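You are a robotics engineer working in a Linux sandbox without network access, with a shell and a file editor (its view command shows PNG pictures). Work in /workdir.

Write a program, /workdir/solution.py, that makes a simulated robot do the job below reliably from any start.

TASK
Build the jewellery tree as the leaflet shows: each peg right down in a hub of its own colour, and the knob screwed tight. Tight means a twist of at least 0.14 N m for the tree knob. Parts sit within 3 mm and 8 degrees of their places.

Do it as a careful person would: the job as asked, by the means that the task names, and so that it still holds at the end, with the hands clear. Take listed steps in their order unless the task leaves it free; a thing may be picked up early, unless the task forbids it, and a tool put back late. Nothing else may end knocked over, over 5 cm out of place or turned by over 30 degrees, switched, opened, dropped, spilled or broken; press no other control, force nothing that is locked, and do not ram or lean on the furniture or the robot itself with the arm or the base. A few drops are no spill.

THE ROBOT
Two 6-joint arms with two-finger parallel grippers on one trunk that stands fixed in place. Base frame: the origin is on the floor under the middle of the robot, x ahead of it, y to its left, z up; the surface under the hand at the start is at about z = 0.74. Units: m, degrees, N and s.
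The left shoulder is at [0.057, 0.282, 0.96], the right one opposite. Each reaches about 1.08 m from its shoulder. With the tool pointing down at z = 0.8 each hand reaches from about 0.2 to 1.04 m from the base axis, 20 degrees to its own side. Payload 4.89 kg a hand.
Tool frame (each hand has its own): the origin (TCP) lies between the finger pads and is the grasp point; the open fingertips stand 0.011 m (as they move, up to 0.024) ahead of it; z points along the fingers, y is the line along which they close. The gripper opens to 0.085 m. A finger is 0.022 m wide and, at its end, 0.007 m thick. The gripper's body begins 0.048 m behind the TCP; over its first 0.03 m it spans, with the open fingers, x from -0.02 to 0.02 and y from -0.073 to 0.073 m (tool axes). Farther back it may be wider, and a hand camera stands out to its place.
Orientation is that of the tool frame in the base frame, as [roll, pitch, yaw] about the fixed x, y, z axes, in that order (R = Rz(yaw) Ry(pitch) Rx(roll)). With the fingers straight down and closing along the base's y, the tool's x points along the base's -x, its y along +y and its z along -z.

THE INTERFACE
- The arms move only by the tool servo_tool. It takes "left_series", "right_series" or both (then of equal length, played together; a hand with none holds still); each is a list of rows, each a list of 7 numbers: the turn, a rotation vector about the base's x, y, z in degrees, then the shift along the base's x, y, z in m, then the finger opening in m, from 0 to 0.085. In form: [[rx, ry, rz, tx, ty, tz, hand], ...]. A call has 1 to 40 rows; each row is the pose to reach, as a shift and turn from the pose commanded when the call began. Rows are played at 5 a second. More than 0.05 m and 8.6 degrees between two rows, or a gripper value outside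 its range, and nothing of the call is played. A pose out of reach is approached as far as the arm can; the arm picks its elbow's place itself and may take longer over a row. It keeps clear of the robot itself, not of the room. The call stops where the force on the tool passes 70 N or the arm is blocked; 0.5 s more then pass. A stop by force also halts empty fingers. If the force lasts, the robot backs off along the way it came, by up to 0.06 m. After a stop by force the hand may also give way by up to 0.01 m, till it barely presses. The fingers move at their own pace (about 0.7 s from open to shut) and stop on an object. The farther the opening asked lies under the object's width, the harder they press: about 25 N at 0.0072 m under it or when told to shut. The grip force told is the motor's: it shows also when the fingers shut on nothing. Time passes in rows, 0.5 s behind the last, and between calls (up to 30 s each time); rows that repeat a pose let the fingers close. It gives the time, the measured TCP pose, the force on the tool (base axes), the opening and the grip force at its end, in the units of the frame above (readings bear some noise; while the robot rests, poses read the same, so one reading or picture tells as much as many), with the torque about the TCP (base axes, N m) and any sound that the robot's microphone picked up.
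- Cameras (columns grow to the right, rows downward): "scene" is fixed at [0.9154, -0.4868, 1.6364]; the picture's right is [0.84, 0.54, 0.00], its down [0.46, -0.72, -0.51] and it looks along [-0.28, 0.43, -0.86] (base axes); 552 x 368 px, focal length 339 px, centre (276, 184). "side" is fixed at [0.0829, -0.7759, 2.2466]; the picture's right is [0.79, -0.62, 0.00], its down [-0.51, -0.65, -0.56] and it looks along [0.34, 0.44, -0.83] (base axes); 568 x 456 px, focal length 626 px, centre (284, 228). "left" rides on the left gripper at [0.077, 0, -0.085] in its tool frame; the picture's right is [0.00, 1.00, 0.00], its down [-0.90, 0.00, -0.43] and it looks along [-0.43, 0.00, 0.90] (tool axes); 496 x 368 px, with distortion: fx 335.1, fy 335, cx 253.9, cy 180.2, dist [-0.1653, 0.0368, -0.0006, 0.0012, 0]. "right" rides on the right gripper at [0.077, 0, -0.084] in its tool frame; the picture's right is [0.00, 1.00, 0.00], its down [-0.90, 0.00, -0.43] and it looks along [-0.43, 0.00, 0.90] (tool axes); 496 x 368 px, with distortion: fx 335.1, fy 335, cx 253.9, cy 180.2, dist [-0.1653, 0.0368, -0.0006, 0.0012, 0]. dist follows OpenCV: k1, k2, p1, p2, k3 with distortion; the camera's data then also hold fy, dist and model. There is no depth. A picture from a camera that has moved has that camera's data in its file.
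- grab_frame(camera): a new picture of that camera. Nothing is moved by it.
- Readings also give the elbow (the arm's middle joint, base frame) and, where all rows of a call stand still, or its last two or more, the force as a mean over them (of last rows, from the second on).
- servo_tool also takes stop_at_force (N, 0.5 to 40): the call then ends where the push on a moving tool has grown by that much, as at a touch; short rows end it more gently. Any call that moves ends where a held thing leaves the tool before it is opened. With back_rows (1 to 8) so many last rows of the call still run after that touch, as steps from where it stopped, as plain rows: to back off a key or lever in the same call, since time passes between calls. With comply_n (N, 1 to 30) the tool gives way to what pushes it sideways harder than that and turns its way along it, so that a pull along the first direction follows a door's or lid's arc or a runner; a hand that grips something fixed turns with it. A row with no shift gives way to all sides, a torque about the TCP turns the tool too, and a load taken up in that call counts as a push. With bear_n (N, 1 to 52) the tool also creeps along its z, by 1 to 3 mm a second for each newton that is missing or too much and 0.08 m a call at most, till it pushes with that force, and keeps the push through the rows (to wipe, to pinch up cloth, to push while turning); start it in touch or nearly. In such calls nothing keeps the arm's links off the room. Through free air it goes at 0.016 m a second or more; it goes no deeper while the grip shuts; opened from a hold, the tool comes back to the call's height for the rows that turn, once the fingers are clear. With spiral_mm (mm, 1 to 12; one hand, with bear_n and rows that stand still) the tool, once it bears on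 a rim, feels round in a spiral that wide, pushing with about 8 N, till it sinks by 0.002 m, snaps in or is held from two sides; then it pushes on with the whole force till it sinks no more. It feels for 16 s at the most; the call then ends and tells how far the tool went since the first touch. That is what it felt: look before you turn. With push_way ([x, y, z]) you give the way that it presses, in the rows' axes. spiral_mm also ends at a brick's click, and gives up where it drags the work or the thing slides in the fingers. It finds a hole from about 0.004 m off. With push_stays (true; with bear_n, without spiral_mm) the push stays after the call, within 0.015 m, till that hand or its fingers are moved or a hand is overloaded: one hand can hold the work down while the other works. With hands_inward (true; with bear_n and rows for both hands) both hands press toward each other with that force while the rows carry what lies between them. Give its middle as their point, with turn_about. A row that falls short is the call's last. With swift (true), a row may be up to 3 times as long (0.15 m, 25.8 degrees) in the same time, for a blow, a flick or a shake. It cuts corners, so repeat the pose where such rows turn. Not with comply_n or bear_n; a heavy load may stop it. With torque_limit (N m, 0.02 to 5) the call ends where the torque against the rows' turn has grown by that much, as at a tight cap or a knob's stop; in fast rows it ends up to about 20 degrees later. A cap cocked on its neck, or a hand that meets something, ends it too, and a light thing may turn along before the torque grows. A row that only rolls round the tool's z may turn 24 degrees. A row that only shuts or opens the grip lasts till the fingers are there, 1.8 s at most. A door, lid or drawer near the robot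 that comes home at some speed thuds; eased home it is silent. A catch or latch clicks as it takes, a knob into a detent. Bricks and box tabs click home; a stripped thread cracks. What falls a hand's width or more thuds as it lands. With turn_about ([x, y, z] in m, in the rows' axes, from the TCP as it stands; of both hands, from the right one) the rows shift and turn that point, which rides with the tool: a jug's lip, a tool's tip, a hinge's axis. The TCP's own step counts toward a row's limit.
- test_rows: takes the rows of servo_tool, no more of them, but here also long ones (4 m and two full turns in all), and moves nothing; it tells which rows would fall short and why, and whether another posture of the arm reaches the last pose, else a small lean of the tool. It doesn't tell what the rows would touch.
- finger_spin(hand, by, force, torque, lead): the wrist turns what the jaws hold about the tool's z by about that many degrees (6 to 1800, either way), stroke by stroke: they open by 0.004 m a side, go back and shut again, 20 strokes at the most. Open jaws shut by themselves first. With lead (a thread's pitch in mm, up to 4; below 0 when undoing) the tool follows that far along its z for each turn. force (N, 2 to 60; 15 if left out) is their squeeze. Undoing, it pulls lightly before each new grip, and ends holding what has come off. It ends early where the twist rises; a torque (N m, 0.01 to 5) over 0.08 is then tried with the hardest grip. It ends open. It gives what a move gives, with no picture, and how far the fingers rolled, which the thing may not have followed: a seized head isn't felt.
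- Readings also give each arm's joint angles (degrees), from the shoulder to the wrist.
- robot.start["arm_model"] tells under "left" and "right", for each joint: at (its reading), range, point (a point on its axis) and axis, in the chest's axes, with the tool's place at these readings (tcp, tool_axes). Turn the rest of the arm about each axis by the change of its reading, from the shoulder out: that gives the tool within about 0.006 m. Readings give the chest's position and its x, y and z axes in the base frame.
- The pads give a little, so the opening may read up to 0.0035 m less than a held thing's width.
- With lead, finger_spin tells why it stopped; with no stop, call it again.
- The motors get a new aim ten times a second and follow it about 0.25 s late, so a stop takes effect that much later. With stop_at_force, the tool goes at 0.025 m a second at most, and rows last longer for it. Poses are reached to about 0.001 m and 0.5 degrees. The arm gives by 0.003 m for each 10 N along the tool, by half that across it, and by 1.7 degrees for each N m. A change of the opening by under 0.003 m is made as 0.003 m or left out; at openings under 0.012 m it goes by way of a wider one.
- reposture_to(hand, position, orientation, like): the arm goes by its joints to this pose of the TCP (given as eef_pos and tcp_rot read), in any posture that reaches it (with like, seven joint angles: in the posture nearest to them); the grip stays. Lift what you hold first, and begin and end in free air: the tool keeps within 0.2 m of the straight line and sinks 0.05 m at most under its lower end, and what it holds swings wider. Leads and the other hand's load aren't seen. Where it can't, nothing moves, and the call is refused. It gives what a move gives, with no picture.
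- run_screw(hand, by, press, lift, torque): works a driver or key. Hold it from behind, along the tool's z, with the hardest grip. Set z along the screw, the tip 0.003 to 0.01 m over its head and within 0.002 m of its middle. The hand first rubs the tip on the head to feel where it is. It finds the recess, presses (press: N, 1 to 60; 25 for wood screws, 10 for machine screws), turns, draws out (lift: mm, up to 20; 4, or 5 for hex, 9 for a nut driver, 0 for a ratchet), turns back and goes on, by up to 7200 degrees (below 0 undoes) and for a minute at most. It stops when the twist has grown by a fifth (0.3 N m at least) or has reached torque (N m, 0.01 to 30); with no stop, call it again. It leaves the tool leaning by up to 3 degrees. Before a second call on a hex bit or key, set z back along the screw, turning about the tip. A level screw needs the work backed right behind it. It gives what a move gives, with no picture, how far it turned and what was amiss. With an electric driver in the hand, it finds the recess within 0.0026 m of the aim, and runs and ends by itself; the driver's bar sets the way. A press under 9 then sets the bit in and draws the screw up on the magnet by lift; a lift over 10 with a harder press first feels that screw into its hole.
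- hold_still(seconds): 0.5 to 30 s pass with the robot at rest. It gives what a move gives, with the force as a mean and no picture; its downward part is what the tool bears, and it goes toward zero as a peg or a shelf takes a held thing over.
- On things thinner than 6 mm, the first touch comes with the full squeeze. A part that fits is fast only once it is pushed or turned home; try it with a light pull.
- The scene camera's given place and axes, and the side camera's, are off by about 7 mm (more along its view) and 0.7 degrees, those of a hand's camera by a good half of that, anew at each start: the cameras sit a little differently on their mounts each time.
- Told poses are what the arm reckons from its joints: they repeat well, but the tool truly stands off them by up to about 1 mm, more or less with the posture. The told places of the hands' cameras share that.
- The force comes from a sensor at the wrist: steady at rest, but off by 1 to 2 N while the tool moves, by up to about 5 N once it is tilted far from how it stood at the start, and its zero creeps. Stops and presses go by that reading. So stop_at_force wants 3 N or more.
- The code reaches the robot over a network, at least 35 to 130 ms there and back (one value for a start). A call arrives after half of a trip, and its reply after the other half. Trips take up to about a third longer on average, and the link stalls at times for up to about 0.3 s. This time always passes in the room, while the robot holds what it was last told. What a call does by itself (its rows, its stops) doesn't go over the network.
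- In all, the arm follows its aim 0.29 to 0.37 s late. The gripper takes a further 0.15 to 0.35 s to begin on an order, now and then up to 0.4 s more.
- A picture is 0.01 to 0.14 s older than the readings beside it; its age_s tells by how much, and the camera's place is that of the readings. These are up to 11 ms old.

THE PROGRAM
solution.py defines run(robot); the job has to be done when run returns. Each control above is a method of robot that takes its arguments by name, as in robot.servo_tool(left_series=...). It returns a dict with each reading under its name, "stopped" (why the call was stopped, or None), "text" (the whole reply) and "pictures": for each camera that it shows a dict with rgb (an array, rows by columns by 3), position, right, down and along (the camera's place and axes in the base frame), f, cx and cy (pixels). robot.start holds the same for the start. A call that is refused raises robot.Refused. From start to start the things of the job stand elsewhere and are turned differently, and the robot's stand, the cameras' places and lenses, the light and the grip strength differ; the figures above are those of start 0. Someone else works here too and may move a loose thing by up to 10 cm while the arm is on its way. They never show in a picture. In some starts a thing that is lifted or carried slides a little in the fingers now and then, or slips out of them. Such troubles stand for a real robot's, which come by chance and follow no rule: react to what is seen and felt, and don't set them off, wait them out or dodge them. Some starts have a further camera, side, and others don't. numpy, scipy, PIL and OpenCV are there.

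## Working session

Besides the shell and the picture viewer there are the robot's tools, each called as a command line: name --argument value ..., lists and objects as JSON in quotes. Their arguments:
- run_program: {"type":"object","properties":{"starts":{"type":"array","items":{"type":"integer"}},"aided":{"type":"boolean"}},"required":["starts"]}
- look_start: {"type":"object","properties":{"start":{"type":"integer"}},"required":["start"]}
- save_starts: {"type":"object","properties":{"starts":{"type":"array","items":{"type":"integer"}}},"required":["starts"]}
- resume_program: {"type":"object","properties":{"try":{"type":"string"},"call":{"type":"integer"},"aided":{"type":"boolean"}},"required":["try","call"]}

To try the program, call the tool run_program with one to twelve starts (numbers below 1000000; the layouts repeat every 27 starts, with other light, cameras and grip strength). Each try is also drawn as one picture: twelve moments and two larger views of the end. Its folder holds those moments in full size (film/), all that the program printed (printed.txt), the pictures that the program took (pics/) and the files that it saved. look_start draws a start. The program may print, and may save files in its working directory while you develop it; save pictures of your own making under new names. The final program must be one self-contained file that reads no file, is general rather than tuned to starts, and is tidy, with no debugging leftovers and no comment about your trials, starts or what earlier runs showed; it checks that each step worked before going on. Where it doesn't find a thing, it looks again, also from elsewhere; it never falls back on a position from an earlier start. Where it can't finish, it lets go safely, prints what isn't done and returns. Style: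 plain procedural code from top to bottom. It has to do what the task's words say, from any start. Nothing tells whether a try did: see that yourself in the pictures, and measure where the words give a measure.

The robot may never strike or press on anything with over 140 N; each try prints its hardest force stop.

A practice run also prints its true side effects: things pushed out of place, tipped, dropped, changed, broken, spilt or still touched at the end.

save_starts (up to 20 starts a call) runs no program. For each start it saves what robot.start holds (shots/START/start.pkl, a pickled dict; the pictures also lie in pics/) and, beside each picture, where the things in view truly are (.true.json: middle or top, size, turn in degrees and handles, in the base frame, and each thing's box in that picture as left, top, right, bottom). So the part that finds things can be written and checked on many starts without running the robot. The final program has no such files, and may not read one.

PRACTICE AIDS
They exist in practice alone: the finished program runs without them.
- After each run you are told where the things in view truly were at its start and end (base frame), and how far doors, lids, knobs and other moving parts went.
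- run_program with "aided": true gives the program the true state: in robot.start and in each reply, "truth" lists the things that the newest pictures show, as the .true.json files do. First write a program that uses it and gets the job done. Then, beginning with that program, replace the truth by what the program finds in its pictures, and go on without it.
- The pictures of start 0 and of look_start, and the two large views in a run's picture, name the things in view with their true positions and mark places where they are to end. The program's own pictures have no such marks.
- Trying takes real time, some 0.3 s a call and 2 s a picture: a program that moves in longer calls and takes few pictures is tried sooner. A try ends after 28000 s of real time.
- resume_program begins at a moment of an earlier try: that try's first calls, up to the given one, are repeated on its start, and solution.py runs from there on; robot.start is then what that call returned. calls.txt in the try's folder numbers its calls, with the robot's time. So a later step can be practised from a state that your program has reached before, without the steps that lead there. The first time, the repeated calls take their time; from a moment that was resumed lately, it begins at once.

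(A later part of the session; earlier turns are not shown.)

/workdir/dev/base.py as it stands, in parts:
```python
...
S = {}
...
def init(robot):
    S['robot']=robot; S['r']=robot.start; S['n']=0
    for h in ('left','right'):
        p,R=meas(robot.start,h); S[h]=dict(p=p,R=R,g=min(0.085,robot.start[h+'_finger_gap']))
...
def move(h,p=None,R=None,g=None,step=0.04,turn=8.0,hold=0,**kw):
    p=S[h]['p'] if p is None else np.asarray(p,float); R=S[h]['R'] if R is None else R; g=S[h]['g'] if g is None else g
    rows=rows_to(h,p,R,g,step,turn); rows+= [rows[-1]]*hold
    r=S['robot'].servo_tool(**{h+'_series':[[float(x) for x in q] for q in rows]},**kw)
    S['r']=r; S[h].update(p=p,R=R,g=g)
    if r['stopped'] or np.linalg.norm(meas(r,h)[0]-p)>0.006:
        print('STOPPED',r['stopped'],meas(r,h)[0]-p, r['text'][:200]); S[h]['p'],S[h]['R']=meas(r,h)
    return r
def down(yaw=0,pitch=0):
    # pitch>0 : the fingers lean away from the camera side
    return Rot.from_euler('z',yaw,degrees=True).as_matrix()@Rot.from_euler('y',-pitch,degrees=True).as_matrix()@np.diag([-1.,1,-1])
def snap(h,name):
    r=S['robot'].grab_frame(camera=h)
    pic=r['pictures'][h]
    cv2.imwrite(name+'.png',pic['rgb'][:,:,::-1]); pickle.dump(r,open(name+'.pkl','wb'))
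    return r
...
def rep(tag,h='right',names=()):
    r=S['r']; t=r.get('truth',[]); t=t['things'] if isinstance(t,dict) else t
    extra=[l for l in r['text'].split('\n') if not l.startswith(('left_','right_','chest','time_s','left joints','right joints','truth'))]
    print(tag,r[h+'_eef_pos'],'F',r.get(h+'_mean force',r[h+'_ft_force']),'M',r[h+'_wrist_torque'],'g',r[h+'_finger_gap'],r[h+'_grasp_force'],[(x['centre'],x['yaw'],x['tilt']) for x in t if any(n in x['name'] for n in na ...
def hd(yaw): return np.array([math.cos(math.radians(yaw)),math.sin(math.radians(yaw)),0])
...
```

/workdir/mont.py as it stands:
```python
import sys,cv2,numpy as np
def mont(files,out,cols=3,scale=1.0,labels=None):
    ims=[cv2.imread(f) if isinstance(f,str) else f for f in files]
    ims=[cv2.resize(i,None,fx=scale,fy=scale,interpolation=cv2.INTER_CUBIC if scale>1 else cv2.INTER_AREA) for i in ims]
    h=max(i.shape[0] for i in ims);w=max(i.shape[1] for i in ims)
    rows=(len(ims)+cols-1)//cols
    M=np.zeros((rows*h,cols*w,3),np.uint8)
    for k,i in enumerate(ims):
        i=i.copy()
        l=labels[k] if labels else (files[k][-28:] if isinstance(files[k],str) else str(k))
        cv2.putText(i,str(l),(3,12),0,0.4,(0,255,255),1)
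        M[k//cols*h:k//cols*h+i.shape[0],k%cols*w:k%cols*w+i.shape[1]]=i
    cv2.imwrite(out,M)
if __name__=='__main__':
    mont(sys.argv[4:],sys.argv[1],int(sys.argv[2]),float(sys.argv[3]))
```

```bash
cd /workdir; cat > dev/e6.py <<'E'
def run(robot):
    init(robot)
    h='right'; N=('foot',)
    move('left',[0.55,0.4,1.1],down(0))
    rod=np.array([0.7116,0.0180,1.008]); seat=0.7626
    for name,xy,w,w2,gap,zc,H in (('dish',(0.5721,0.0010),10,10,0.024,0.009,0.024),('sp',(0.8372,-0.2639),0,10,0.021,0.010,0.036),('teal',(0.7446,-0.1082),29,2.4,0.04,0.014,0.034),
        ('sp',(0.8874,-0.2050),0,10,0.021,0.010,0.036),('pink',(0.8537,-0.3352),49.5,47.4,0.04,0.014,0.034),('sp',(0.597,-0.155),0,10,0.021,0.010,0.036),('yel',(0.7273,-0.4342),13.1,2.4,0.04,0.014,0.034)):
        c=np.array([0.011,0,0.0215 if gap>0.03 else 0.0235])
        R=down(w,45); g=np.array([*xy,0.741+zc])-R@c
        move(h,[*g[:2],1.06],R,g=gap+0.02); move(h,g+0.02*Zu); move(h,g,step=0.007,hold=1)
        move(h,g=0.0,hold=4); rep(name+' grip'); snap(h,name+'0')
        move(h,g+0.29*Zu)
        R=down(w2,45); g=rod+zc*Zu-R@c
        move(h,g+0.025*Zu,R); move(h,g+0.004*Zu,hold=2); snap(h,name+'1')
        move(h,g-0.03*Zu,step=0.002,hold=3,stop_at_force=8); rep('on',names=N)
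        if S['r']['stopped']: return
        move(h,g-(1.008-seat+0.004)*Zu,step=0.005,hold=1,stop_at_force=6); rep('seat',names=N); seat=S['r']['right_eef_pos'][2]-(g[2]-1.008); print(seat); seat+=H
        move(h,g=gap+0.02,hold=3)
        move(h,S[h]['p']-0.06*hd(w2)+0.02*Zu,hold=1); snap(h,name+'2')
        move(h,[*S[h]['p'][:2],1.07])
E
cat dev/base.py dev/e6.py > solution.py
```

```text
(no output)
```

run_program --starts '[0]' --aided true

```text
start 0: the program crashed; ended at 20 s after 12 calls; force stops 0; side effects: tree dish is still touched; picture: runs/011_start0/film.png
truly, at the start (base frame, m): marble tree foot middle [0.712, 0.017, 0.874], turned 2.0 degrees; ring dish middle [0.572, 0.0, 0.752], turned 99.0 degrees; brass spacer middle [0.838, -0.265, 0.758], turned -9.0 degrees; teal tree peg middle [0.638, 0.267, 0.759], turned -98.0 degrees; teal tree peg middle [0.632, 0.223, 0.759], turned -98.0 degrees; teal tree peg middle [0.626, 0.184, 0.759], turned -98.0 degrees; teal tree peg middle [0.62, 0.14, 0.759], turned -98.0 degrees; teal tree hub middle [0.745, -0.109, 0.757], turned 119.0 degrees; brass spacer middle [0.597, -0.156, 0.758], turned -48.0 degrees; pink tree peg middle [0.799, 0.293, 0.759], turned -99.0 degrees; pink tree peg middle [0.793, 0.251, 0.759], turned -99.0 degrees; pink tree peg middle [0.786, 0.207, 0.759], turned -99.0 degrees; pink tree peg middle [0.78, 0.166, 0.759], turned -99.0 degrees; pink tree hub middle [0.854, -0.336, 0.757], turned -85.0 degrees; brass spacer middle [0.888, -0.206, 0.758], turned 10.0 degrees; yellow tree peg middle [0.606, -0.255, 0.759], turned -103.0 degrees
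truly, at the end (base frame, m): marble tree foot middle [0.712, 0.017, 0.874], turned 3.0 degrees; ring dish middle [0.711, 0.018, 0.99], turned 99.0 degrees; brass spacer middle [0.838, -0.265, 0.758], turned -9.0 degrees; teal tree peg middle [0.638, 0.267, 0.759], turned -98.0 degrees; teal tree peg middle [0.632, 0.223, 0.759], turned -98.0 degrees; teal tree peg middle [0.626, 0.184, 0.759], turned -98.0 degrees; teal tree peg middle [0.62, 0.14, 0.759], turned -98.0 degrees; teal tree hub middle [0.745, -0.109, 0.757], turned 119.0 degrees; brass spacer middle [0.597, -0.156, 0.758], turned -48.0 degrees; pink tree peg middle [0.799, 0.293, 0.759], turned -99.0 degrees; pink tree peg middle [0.793, 0.251, 0.759], turned -99.0 degrees; pink tree peg middle [0.786, 0.207, 0.759], turned -99.0 degrees; pink tree peg middle [0.78, 0.166, 0.759], turned -99.0 degrees; pink tree hub middle [0.854, -0.336, 0.757], turned -85.0 degrees; brass spacer middle [0.888, -0.206, 0.758], turned 10.0 degrees; yellow tree peg middle [0.606, -0.255, 0.759], turned -103.0 degrees
dish grip [0.563, -0.0005, 0.7742] F [0.32, -0.46, 0.65] M [0.05, -0.07, 0.04] g 0.0242 24.8 [] 
on [0.7021, 0.016, 1.0126] F [-1.91, -2.16, -0.81] M [-0.05, -0.04, -0.04] g 0.0242 24.2 [([0.712, 0.017, 0.874], 3.0, 0)] 
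Traceback (most recent call last):
  File "solution.py", line 66, in run
    move(h,g-(1.008-seat+0.004)*Zu,step=0.005,hold=1,stop_at_force=6); rep('seat',names=N); seat=S['r']['right_eef_pos'][2]-(g[2]-1.008); print(seat); seat+=H
    ~~~~^^^^^^^^^^^^^^^^^^^^^^^^^^^^^^^^^^^^^^^^^^^^^^^^^^^^^^^^^^^^^
  File "solution.py", line 21, in move
    r=S['robot'].servo_tool(**{h+'_series':[[float(x) for x in q] for q in rows]},**kw)
Refused: the rows must be a list of 1 to 40 entries
```

```bash
cd /workdir; sed -i 's/step=0.005,hold=1,stop_at_force=6/step=0.008,hold=1,stop_at_force=6/' dev/e6.py; sed -i "s/print('STOPPED',r\['stopped'\],meas(r,h)\[0\]-p, r\['text'\]\[:200\]); S\[h\]\['p'\],S\[h\]\['R'\]=meas(r,h)/S[h]['p'],S[h]['R']=meas(r,h)/; s/if r\['stopped'\] or np.linalg.norm(meas(r,h)\[0\]-p)>0.006:/if r['stopped'] or np.linalg.norm(meas(r,h)[0]-p)>0.02:/" dev/base.py; cat dev/base.py dev/e6.py > solution.py
```

```text
(no output)
```

run_program --starts '[0]' --aided true

```text
start 0: the program ran to its end; ended at 48 s after 26 calls; force stops 0; side effects: tree spacer0 is still touched; picture: runs/012_start0/film.png
truly, at the start (base frame, m): marble tree foot middle [0.712, 0.017, 0.874], turned 2.0 degrees; ring dish middle [0.572, 0.0, 0.752], turned 99.0 degrees; brass spacer middle [0.838, -0.265, 0.758], turned -9.0 degrees; teal tree peg middle [0.638, 0.267, 0.759], turned -98.0 degrees; teal tree peg middle [0.632, 0.223, 0.759], turned -98.0 degrees; teal tree peg middle [0.626, 0.184, 0.759], turned -98.0 degrees; teal tree peg middle [0.62, 0.14, 0.759], turned -98.0 degrees; teal tree hub middle [0.745, -0.109, 0.757], turned 119.0 degrees; brass spacer middle [0.597, -0.156, 0.758], turned -48.0 degrees; pink tree peg middle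 [0.799, 0.293, 0.759], turned -99.0 degrees; pink tree peg middle [0.793, 0.251, 0.759], turned -99.0 degrees; pink tree peg middle [0.786, 0.207, 0.759], turned -99.0 degrees; pink tree peg middle [0.78, 0.166, 0.759], turned -99.0 degrees; pink tree hub middle [0.854, -0.336, 0.757], turned -85.0 degrees; brass spacer middle [0.888, -0.206, 0.758], turned 10.0 degrees; yellow tree peg middle [0.606, -0.255, 0.759], turned -103.0 degrees
truly, at the end (base frame, m): marble tree foot middle [0.712, 0.017, 0.874], turned 3.0 degrees; ring dish middle [0.712, 0.016, 0.774], turned 96.0 degrees; brass spacer middle [0.712, 0.018, 1.01], turned 6.0 degrees; teal tree peg middle [0.638, 0.267, 0.759], turned -98.0 degrees; teal tree peg middle [0.632, 0.223, 0.759], turned -98.0 degrees; teal tree peg middle [0.626, 0.184, 0.759], turned -98.0 degrees; teal tree peg middle [0.62, 0.14, 0.759], turned -98.0 degrees; teal tree hub middle [0.745, -0.109, 0.757], turned 119.0 degrees; brass spacer middle [0.597, -0.156, 0.758], turned -48.0 degrees; pink tree peg middle [0.799, 0.293, 0.759], turned -99.0 degrees; pink tree peg middle [0.793, 0.251, 0.759], turned -99.0 degrees; pink tree peg middle [0.786, 0.207, 0.759], turned -99.0 degrees; pink tree peg middle [0.78, 0.166, 0.759], turned -99.0 degrees; pink tree hub middle [0.854, -0.336, 0.757], turned -85.0 degrees; brass spacer middle [0.888, -0.206, 0.758], turned 10.0 degrees; yellow tree peg middle [0.606, -0.255, 0.759], turned -103.0 degrees
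dish grip [0.563, -0.0005, 0.7742] F [0.32, -0.46, 0.65] M [0.05, -0.07, 0.04] g 0.0242 24.8 [] 
on [0.7021, 0.016, 1.0126] F [-1.91, -2.16, -0.81] M [-0.05, -0.04, -0.04] g 0.0242 24.2 [([0.712, 0.017, 0.874], 3.0, 0)] 
seat [0.7024, 0.0157, 0.8884] F [-0.6, -1.6, -2.3] M [0.09, -0.12, 0.07] g 0.0242 25.3 [([0.712, 0.017, 0.874], 3.0, 0)] ["stopped in row 17 (right hand): the force on the tool changed by as much as was asked; the commanded pose now lies on the row's line, as far along as the tool got"]
0.8550048160490641
sp grip [0.8289, -0.2627, 0.7747] F [-0.05, 0.47, 0.14] M [-0.01, -0.11, -0.02] g 0.0203 24.4 [] 
on [0.703, 0.0161, 1.0269] F [0.4, -0.4, -0.4] M [0.02, -0.16, 0.02] g 0.0203 24.8 [([0.712, 0.017, 0.874], 3.0, 0)] ["stopped in row 14 (right hand): the force on the tool changed by as much as was asked; the commanded pose now lies on the row's line, as far along as the tool got"]
```

```bash
cd /workdir; python3 - <<'E'
s=open('dev/e6.py').read()
a=s.index("        move(h,g-0.03*Zu"); b=s.index("        move(h,g=gap+0.02,hold=3)")
s=s[:a]+'''        F0=np.array(S['r']['right_mean force']); off=np.zeros(3)
        for d in (0.012,0.015,0.017,0.019,0.022,0.03,0.06,0.1,0.14,0.18,0.22):
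            if d>1.008-seat-0.004: break
            move(h,g+off-d*Zu,step=0.006,hold=3); F=np.array(S['r']['right_mean force'])-F0
            print(name,d,F.round(1),(off*1000).round(1)); off[:2]+=F[:2]/5000
            if F[2]>18: return
        move(h,g+off-(1.008-seat-0.004)*Zu,step=0.008,hold=1)
        move(h,g+off-(1.008-seat+0.004)*Zu,step=0.001,hold=1,stop_at_force=6); seat=S['r']['right_eef_pos'][2]-(g[2]-1.008); print('seat',seat); seat+=H
'''+s[b:]
open('dev/e6.py','w').write(s)
E
cat dev/base.py dev/e6.py > solution.py
```

```text
(no output)
```

run_program --starts '[0]' --aided true

```text
start 0: the program ran to its end; ended at 198 s after 116 calls; force stops 0; side effects: tree foot is still touched; picture: runs/013_start0/film.png
truly, at the start (base frame, m): marble tree foot middle [0.712, 0.017, 0.874], turned 2.0 degrees; ring dish middle [0.572, 0.0, 0.752], turned 99.0 degrees; brass spacer middle [0.838, -0.265, 0.758], turned -9.0 degrees; teal tree peg middle [0.638, 0.267, 0.759], turned -98.0 degrees; teal tree peg middle [0.632, 0.223, 0.759], turned -98.0 degrees; teal tree peg middle [0.626, 0.184, 0.759], turned -98.0 degrees; teal tree peg middle [0.62, 0.14, 0.759], turned -98.0 degrees; teal tree hub middle [0.745, -0.109, 0.757], turned 119.0 degrees; brass spacer middle [0.597, -0.156, 0.758], turned -48.0 degrees; pink tree peg middle [0.799, 0.293, 0.759], turned -99.0 degrees; pink tree peg middle [0.793, 0.251, 0.759], turned -99.0 degrees; pink tree peg middle [0.786, 0.207, 0.759], turned -99.0 degrees; pink tree peg middle [0.78, 0.166, 0.759], turned -99.0 degrees; pink tree hub middle [0.854, -0.336, 0.757], turned -85.0 degrees; brass spacer middle [0.888, -0.206, 0.758], turned 10.0 degrees; yellow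 tree peg middle [0.606, -0.255, 0.759], turned -103.0 degrees
truly, at the end (base frame, m): marble tree foot middle [0.712, 0.017, 0.874], turned 3.0 degrees; ring dish middle [0.712, 0.017, 0.774], turned 99.0 degrees; teal tree peg middle [0.638, 0.267, 0.759], turned -98.0 degrees; teal tree peg middle [0.632, 0.223, 0.759], turned -98.0 degrees; teal tree peg middle [0.626, 0.184, 0.759], turned -98.0 degrees; teal tree peg middle [0.62, 0.14, 0.759], turned -98.0 degrees; teal tree hub middle [0.712, 0.017, 0.839], turned 92.0 degrees; brass spacer middle [0.597, -0.156, 0.758], turned -48.0 degrees; pink tree peg middle [0.799, 0.293, 0.759], turned -99.0 degrees; pink tree peg middle [0.793, 0.251, 0.759], turned -99.0 degrees; pink tree peg middle [0.786, 0.207, 0.759], turned -99.0 degrees; pink tree peg middle [0.78, 0.166, 0.759], turned -99.0 degrees; pink tree hub middle [0.79, -0.127, 0.757], turned -1.0 degrees; brass spacer middle [0.712, 0.018, 0.874], turned 20.0 degrees; yellow tree peg middle [0.606, -0.255, 0.759], turned -103.0 degrees; yellow tree peg middle [0.597, -0.296, 0.759], turned -103.0 degrees
0.46, 0.65] M [0.05, -0.07, 0.04] g 0.0242 24.8 [] 
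dish 0.012 [-0.  -0.5  0.1] [0. 0. 0.]
dish 0.015 [-0.2 -0.6  1.6] [-0.  -0.1  0. ]
dish 0.017 [-1.2 -1.6  1.8] [-0.  -0.2  0. ]
dish 0.019 [ 0.7 -0.5  0.6] [-0.3 -0.6  0. ]
dish 0.022 [ 0.4 -0.5  0.4] [-0.1 -0.7  0. ]
dish 0.03 [-0.5 -0.6  0.1] [-0.1 -0.7  0. ]
dish 0.06 [ 0.  -0.7  0.4] [-0.1 -0.9  0. ]
dish 0.1 [-0.1 -0.7  0.1] [-0.1 -1.   0. ]
dish 0.14 [ 0.4 -0.6  0.6] [-0.2 -1.1  0. ]
dish 0.18 [-0.5 -0.6  0.3] [-0.1 -1.3  0. ]
dish 0.22 [-0.5 -0.8  0.9] [-0.2 -1.4  0. ]
seat 0.7627048160490641
sp grip [0.8286, -0.2636, 0.7758] F [-0.93, 0.15, -0.61] M [0.03, -0.2, 0.03] g 0.0203 24.7 [] 
sp 0.012 [-0.  -0.6 -0. ] [0. 0. 0.]
sp 0.015 [ 0.2 -1.3  1.2] [-0.  -0.1  0. ]
sp 0.017 [ 0.6 -2.   0.2] [ 0.  -0.4  0. ]
sp 0.019 [-0.3 -0.6  0. ] [ 0.2 -0.8  0. ]
sp 0.022 [-0.6 -0.2  0.1] [ 0.1 -0.9  0. ]
sp 0.03 [ 0.1 -0.5 -0.1] [-0.  -0.9  0. ]
sp 0.06 [-0.1 -0.7  0. ] [ 0. -1.  0.]
sp 0.1 [-0.2  0.1  0.1] [-0.  -1.2  0. ]
sp 0.14 [ 0.2  0.1 -0.2] [-0.1 -1.1  0. ]
sp 0.18 [-0.2 -0.1 -0.4] [-0.  -1.1  0. ]
seat 0.787104816049064
teal grip [0.7379, -0.1124, 0.778] F [0.33, -1.16, 0.29] M [0.11, -0.05, 0.14] g 0.0378 24.4 [] 
teal 0.012 [-0.4 -0.1 -0.1] [0. 0. 0.]
teal 0.015 [-0.3 -0.8  1.5] [-0.1 -0.   0. ]
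teal 0.017 [-0.3 -2.2  1.6] [-0.1 -0.2  0. ]
teal 0.019 [-0.4 -0.9  1. ] [-0.2 -0.6  0. ]
teal 0.022 [ 0.2 -0.2  0.9] [-0.3 -0.8  0. ]
teal 0.03 [ 0.1 -0.6  0.2] [-0.2 -0.9  0. ]
teal 0.06 [-0.5  0.2 -0.4] [-0.2 -1.   0. ]
teal 0.1 [ 0.3 -0.2  0.2] [-0.3 -0.9  0. ]
teal 0.14 [0.2 0.1 0.3] [-0.3 -1.   0. ]
teal 0.18 [-0.4 -0.1  0.6] [-0.2 -1.   0. ]
seat 0.8231190296114371
sp grip [0.8791, -0.205, 0.776] F [-0.36, 0.22, -0.01] M [0.03, -0.14, 0.01] g 0.0207 24.1 [] 
sp 0.012 [-0.4 -0.  -0.2] [0. 0. 0.]
sp 0.015 [-0.3 -0.4  1.6] [-0.1 -0.   0. ]
sp 0.017 [-0.3 -0.8  0.1] [-0.1 -0.1  0. ]
sp 0.019 [-0.3 -0.5  0.2] [-0.2 -0.3  0. ]
sp 0.022 [-0.3  0.2 -0.1] [-0.3 -0.4  0. ]
sp 0.03 [-0.5  0.6  0.4] [-0.3 -0.3  0. ]
sp 0.06 [-0.3  0.6 -0.2] [-0.4 -0.2  0. ]
sp 0.1 [0.1 0.1 0.5] [-0.5 -0.1  0. ]
sp 0.14 [ 0.3 -0.4  0.2] [-0.4 -0.1  0. ]
seat 0.857204816049064
pink grip [0.8494, -0.3409, 0.778] F [0.01, -1.74, -0.12] M [0.24, -0.06, 0.16] g 0.0378 25.1 [] 
pink 0.012 [-1.   0.3 -0.8] [0. 0. 0.]
pink 0.015 [-0.7  0.2  3.1] [-0.2  0.1  0. ]
pink 0.017 [-0.9  0.1  5.8] [-0.3  0.1  0. ]
pink 0.019 [-0.8  0.2  9.2] [-0.5  0.1  0. ]
pink 0.022 [ 0.6 -1.3 14.7] [-0.7  0.2  0. ]
pink 0.03 [-0.2  0.1 29. ] [-0.6 -0.1  0. ]
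```

View /workdir/tmp/a.png

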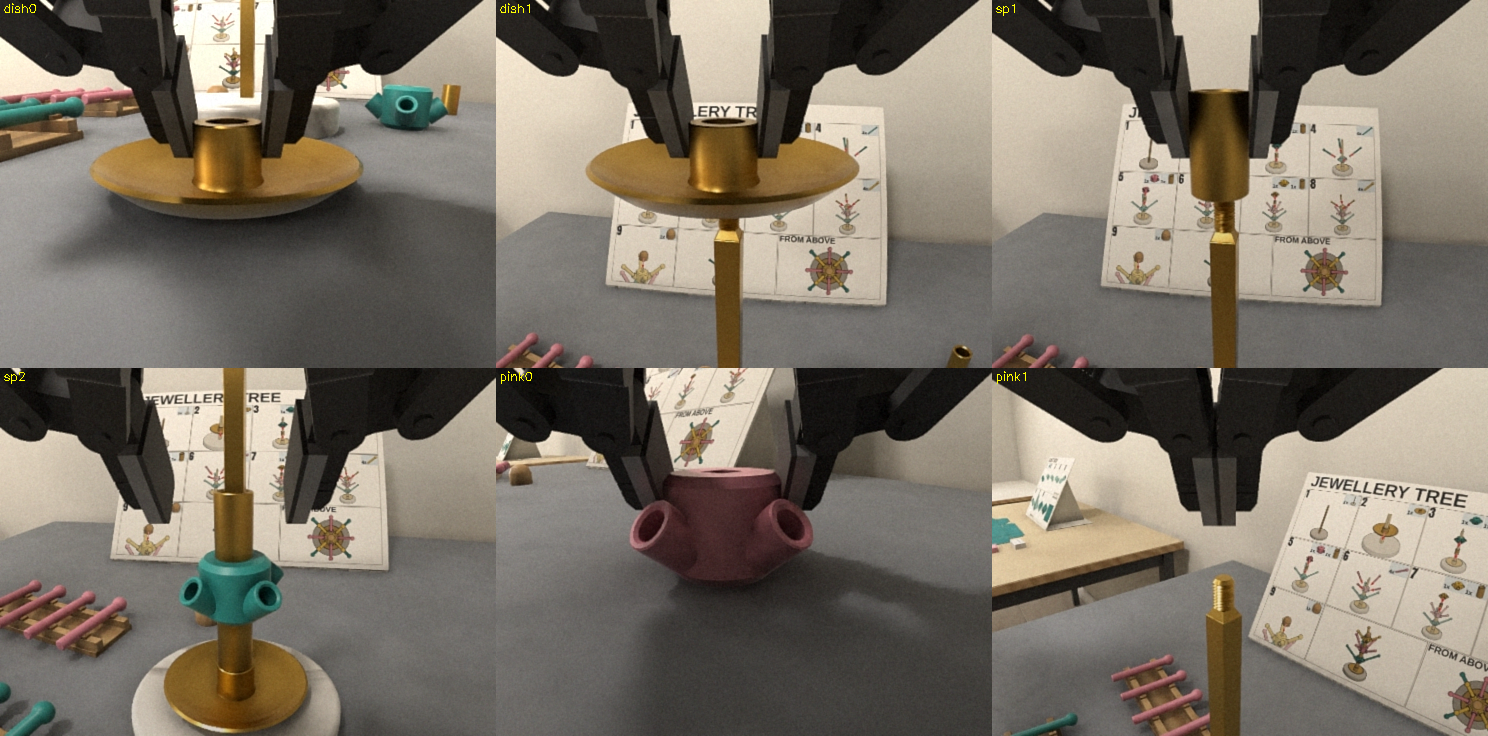

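```bash
cd /workdir; cat > dev/e7.py <<'E'
def run(robot):
    init(robot); h='right'; S[h]['g']=0.0; N=('pink tree hub',)
    g=S[h]['p'].copy()
    move(h,g+0.29*Zu); rep('up',names=N)
    R=down(47.4,45); g=np.array([0.7116,0.0180,1.008+0.014])-R@[0.011,0,0.0215]
    move(h,g+0.025*Zu,R); rep('carry',names=N)
    move(h,hold=3); rep('still',names=N)
E
cat dev/base.py dev/e7.py > solution.py
```

```text
(no output)
```

resume_program --try "013_start0" --call 105 --aided true

```text
start 0: the program ran to its end; ended at 188 s after 3 calls; force stops 0; side effects: none; picture: runs/014_start0/film.png
truly, at the start (base frame, m): marble tree foot middle [0.712, 0.017, 0.874], turned 2.0 degrees; ring dish middle [0.572, 0.0, 0.752], turned 99.0 degrees; brass spacer middle [0.838, -0.265, 0.758], turned -9.0 degrees; teal tree peg middle [0.638, 0.267, 0.759], turned -98.0 degrees; teal tree peg middle [0.632, 0.223, 0.759], turned -98.0 degrees; teal tree peg middle [0.626, 0.184, 0.759], turned -98.0 degrees; teal tree peg middle [0.62, 0.14, 0.759], turned -98.0 degrees; teal tree hub middle [0.745, -0.109, 0.757], turned 119.0 degrees; brass spacer middle [0.597, -0.156, 0.758], turned -48.0 degrees; pink tree peg middle [0.799, 0.293, 0.759], turned -99.0 degrees; pink tree peg middle [0.793, 0.251, 0.759], turned -99.0 degrees; pink tree peg middle [0.786, 0.207, 0.759], turned -99.0 degrees; pink tree peg middle [0.78, 0.166, 0.759], turned -99.0 degrees; pink tree hub middle [0.854, -0.336, 0.757], turned -85.0 degrees; brass spacer middle [0.888, -0.206, 0.758], turned 10.0 degrees; yellow tree peg middle [0.606, -0.255, 0.759], turned -103.0 degrees
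truly, at the end (base frame, m): marble tree foot middle [0.712, 0.017, 0.874], turned 3.0 degrees; ring dish middle [0.712, 0.017, 0.774], turned 99.0 degrees; teal tree peg middle [0.638, 0.267, 0.759], turned -98.0 degrees; teal tree peg middle [0.632, 0.223, 0.759], turned -98.0 degrees; teal tree peg middle [0.626, 0.184, 0.759], turned -98.0 degrees; teal tree peg middle [0.62, 0.14, 0.759], turned -98.0 degrees; teal tree hub middle [0.712, 0.017, 0.839], turned 92.0 degrees; brass spacer middle [0.597, -0.156, 0.758], turned -48.0 degrees; pink tree peg middle [0.799, 0.293, 0.759], turned -99.0 degrees; pink tree peg middle [0.793, 0.251, 0.759], turned -99.0 degrees; pink tree peg middle [0.786, 0.207, 0.759], turned -99.0 degrees; pink tree peg middle [0.78, 0.166, 0.759], turned -99.0 degrees; pink tree hub middle [0.871, -0.325, 0.757], turned -81.0 degrees; brass spacer middle [0.712, 0.018, 0.874], turned 20.0 degrees; yellow tree peg middle [0.606, -0.255, 0.759], turned -103.0 degrees; yellow tree peg middle [0.597, -0.296, 0.759], turned -103.0 degrees
up [0.8488, -0.3405, 1.0423] F [0.0, -1.5, 0.4] M [0.14, -0.04, 0.1] g 0.0 19.8 [([0.87, -0.325, 0.76], -75.0, 4)] ['heard: thud', 'stopped in row 8 (right hand): the held thing left the tool; the commanded pose is now the measured one']
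carry [0.7064, 0.0125, 1.07] F [0.5, -1.9, -0.4] M [0.24, -0.04, 0.18] g 0.0 19.5 [([0.871, -0.325, 0.757], -81.0, 0)] 
still [0.7062, 0.0124, 1.0701] F [1.33, -2.13, -0.32] M [0.28, 0.04, 0.27] g 0.0 19.4 [([0.871, -0.325, 0.757], -81.0, 0)]
```

```bash
cd /workdir; python3 - <<'E'
s=open('dev/e6.py').read()
a=s.index("(('dish'"); b=s.index("('sp',(0.597")
s=s[:a]+"(('pink',(0.8707,-0.3242),54,47.4,0.04,0.014,0.034),"+s[b:]
s=s.replace('seat=0.7626','seat=0.893').replace("rod=np.array([0.7116,0.0180","rod=np.array([0.7114,0.0173").replace("move(h,g+0.29*Zu)","move(h,g+0.29*Zu); rep('lifted')").replace("print(name,d,F.round(1),(off*1000).round(1)); ","")
open('dev/e8.py','w').write(s)
E
cat dev/base.py dev/e8.py > solution.py; ls runs/014_start0; cat runs/014_start0/calls.txt | tail -4
```

```text
calls.txt
film
film.png
printed.txt
solution.py
105 182.1 s servo_tool
106 184.1 s servo_tool
107 186.8 s servo_tool
108 188.3 s servo_tool
```

resume_program --try "014_start0" --call 108 --aided true

```text
start 0: the program ran to its end; ended at 216 s after 16 calls; force stops 0; side effects: tree foot is still touched; picture: runs/015_start0/film.png
truly, at the start (base frame, m): marble tree foot middle [0.712, 0.017, 0.874], turned 2.0 degrees; ring dish middle [0.572, 0.0, 0.752], turned 99.0 degrees; brass spacer middle [0.838, -0.265, 0.758], turned -9.0 degrees; teal tree peg middle [0.638, 0.267, 0.759], turned -98.0 degrees; teal tree peg middle [0.632, 0.223, 0.759], turned -98.0 degrees; teal tree peg middle [0.626, 0.184, 0.759], turned -98.0 degrees; teal tree peg middle [0.62, 0.14, 0.759], turned -98.0 degrees; teal tree hub middle [0.745, -0.109, 0.757], turned 119.0 degrees; brass spacer middle [0.597, -0.156, 0.758], turned -48.0 degrees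; pink tree peg middle [0.799, 0.293, 0.759], turned -99.0 degrees; pink tree peg middle [0.793, 0.251, 0.759], turned -99.0 degrees; pink tree peg middle [0.786, 0.207, 0.759], turned -99.0 degrees; pink tree peg middle [0.78, 0.166, 0.759], turned -99.0 degrees; pink tree hub middle [0.854, -0.336, 0.757], turned -85.0 degrees; brass spacer middle [0.888, -0.206, 0.758], turned 10.0 degrees; yellow tree peg middle [0.606, -0.255, 0.759], turned -103.0 degrees
truly, at the end (base frame, m): 
pink grip [0.866, -0.3303, 0.7775] F [0.18, -1.97, -0.53] M [0.28, -0.09, 0.18] g 0.0 19.7 [] 
lifted [0.8661, -0.3303, 1.0679] F [0.9, -2.0, -0.7] M [0.26, -0.01, 0.19] g 0.0 19.6 []
```

```bash
cd /workdir/runs/015_start0; ls film; python3 ../../mont.py ../../tmp/a.png 3 1 pink0.png pink1.png film/00* film/03* film/05* film/11*; cat printed.txt
```

```text
00_180s.png
01_180s.png
02_189s.png
03_189s.png
04_189s.png
05_200s.png
06_200s.png
07_211s.png
08_211s.png
09_211s.png
10_216s.png
11_216s.png
pink grip [0.866, -0.3303, 0.7775] F [0.18, -1.97, -0.53] M [0.28, -0.09, 0.18] g 0.0 19.7 [] 
lifted [0.8661, -0.3303, 1.0679] F [0.9, -2.0, -0.7] M [0.26, -0.01, 0.19] g 0.0 19.6 [] 
```

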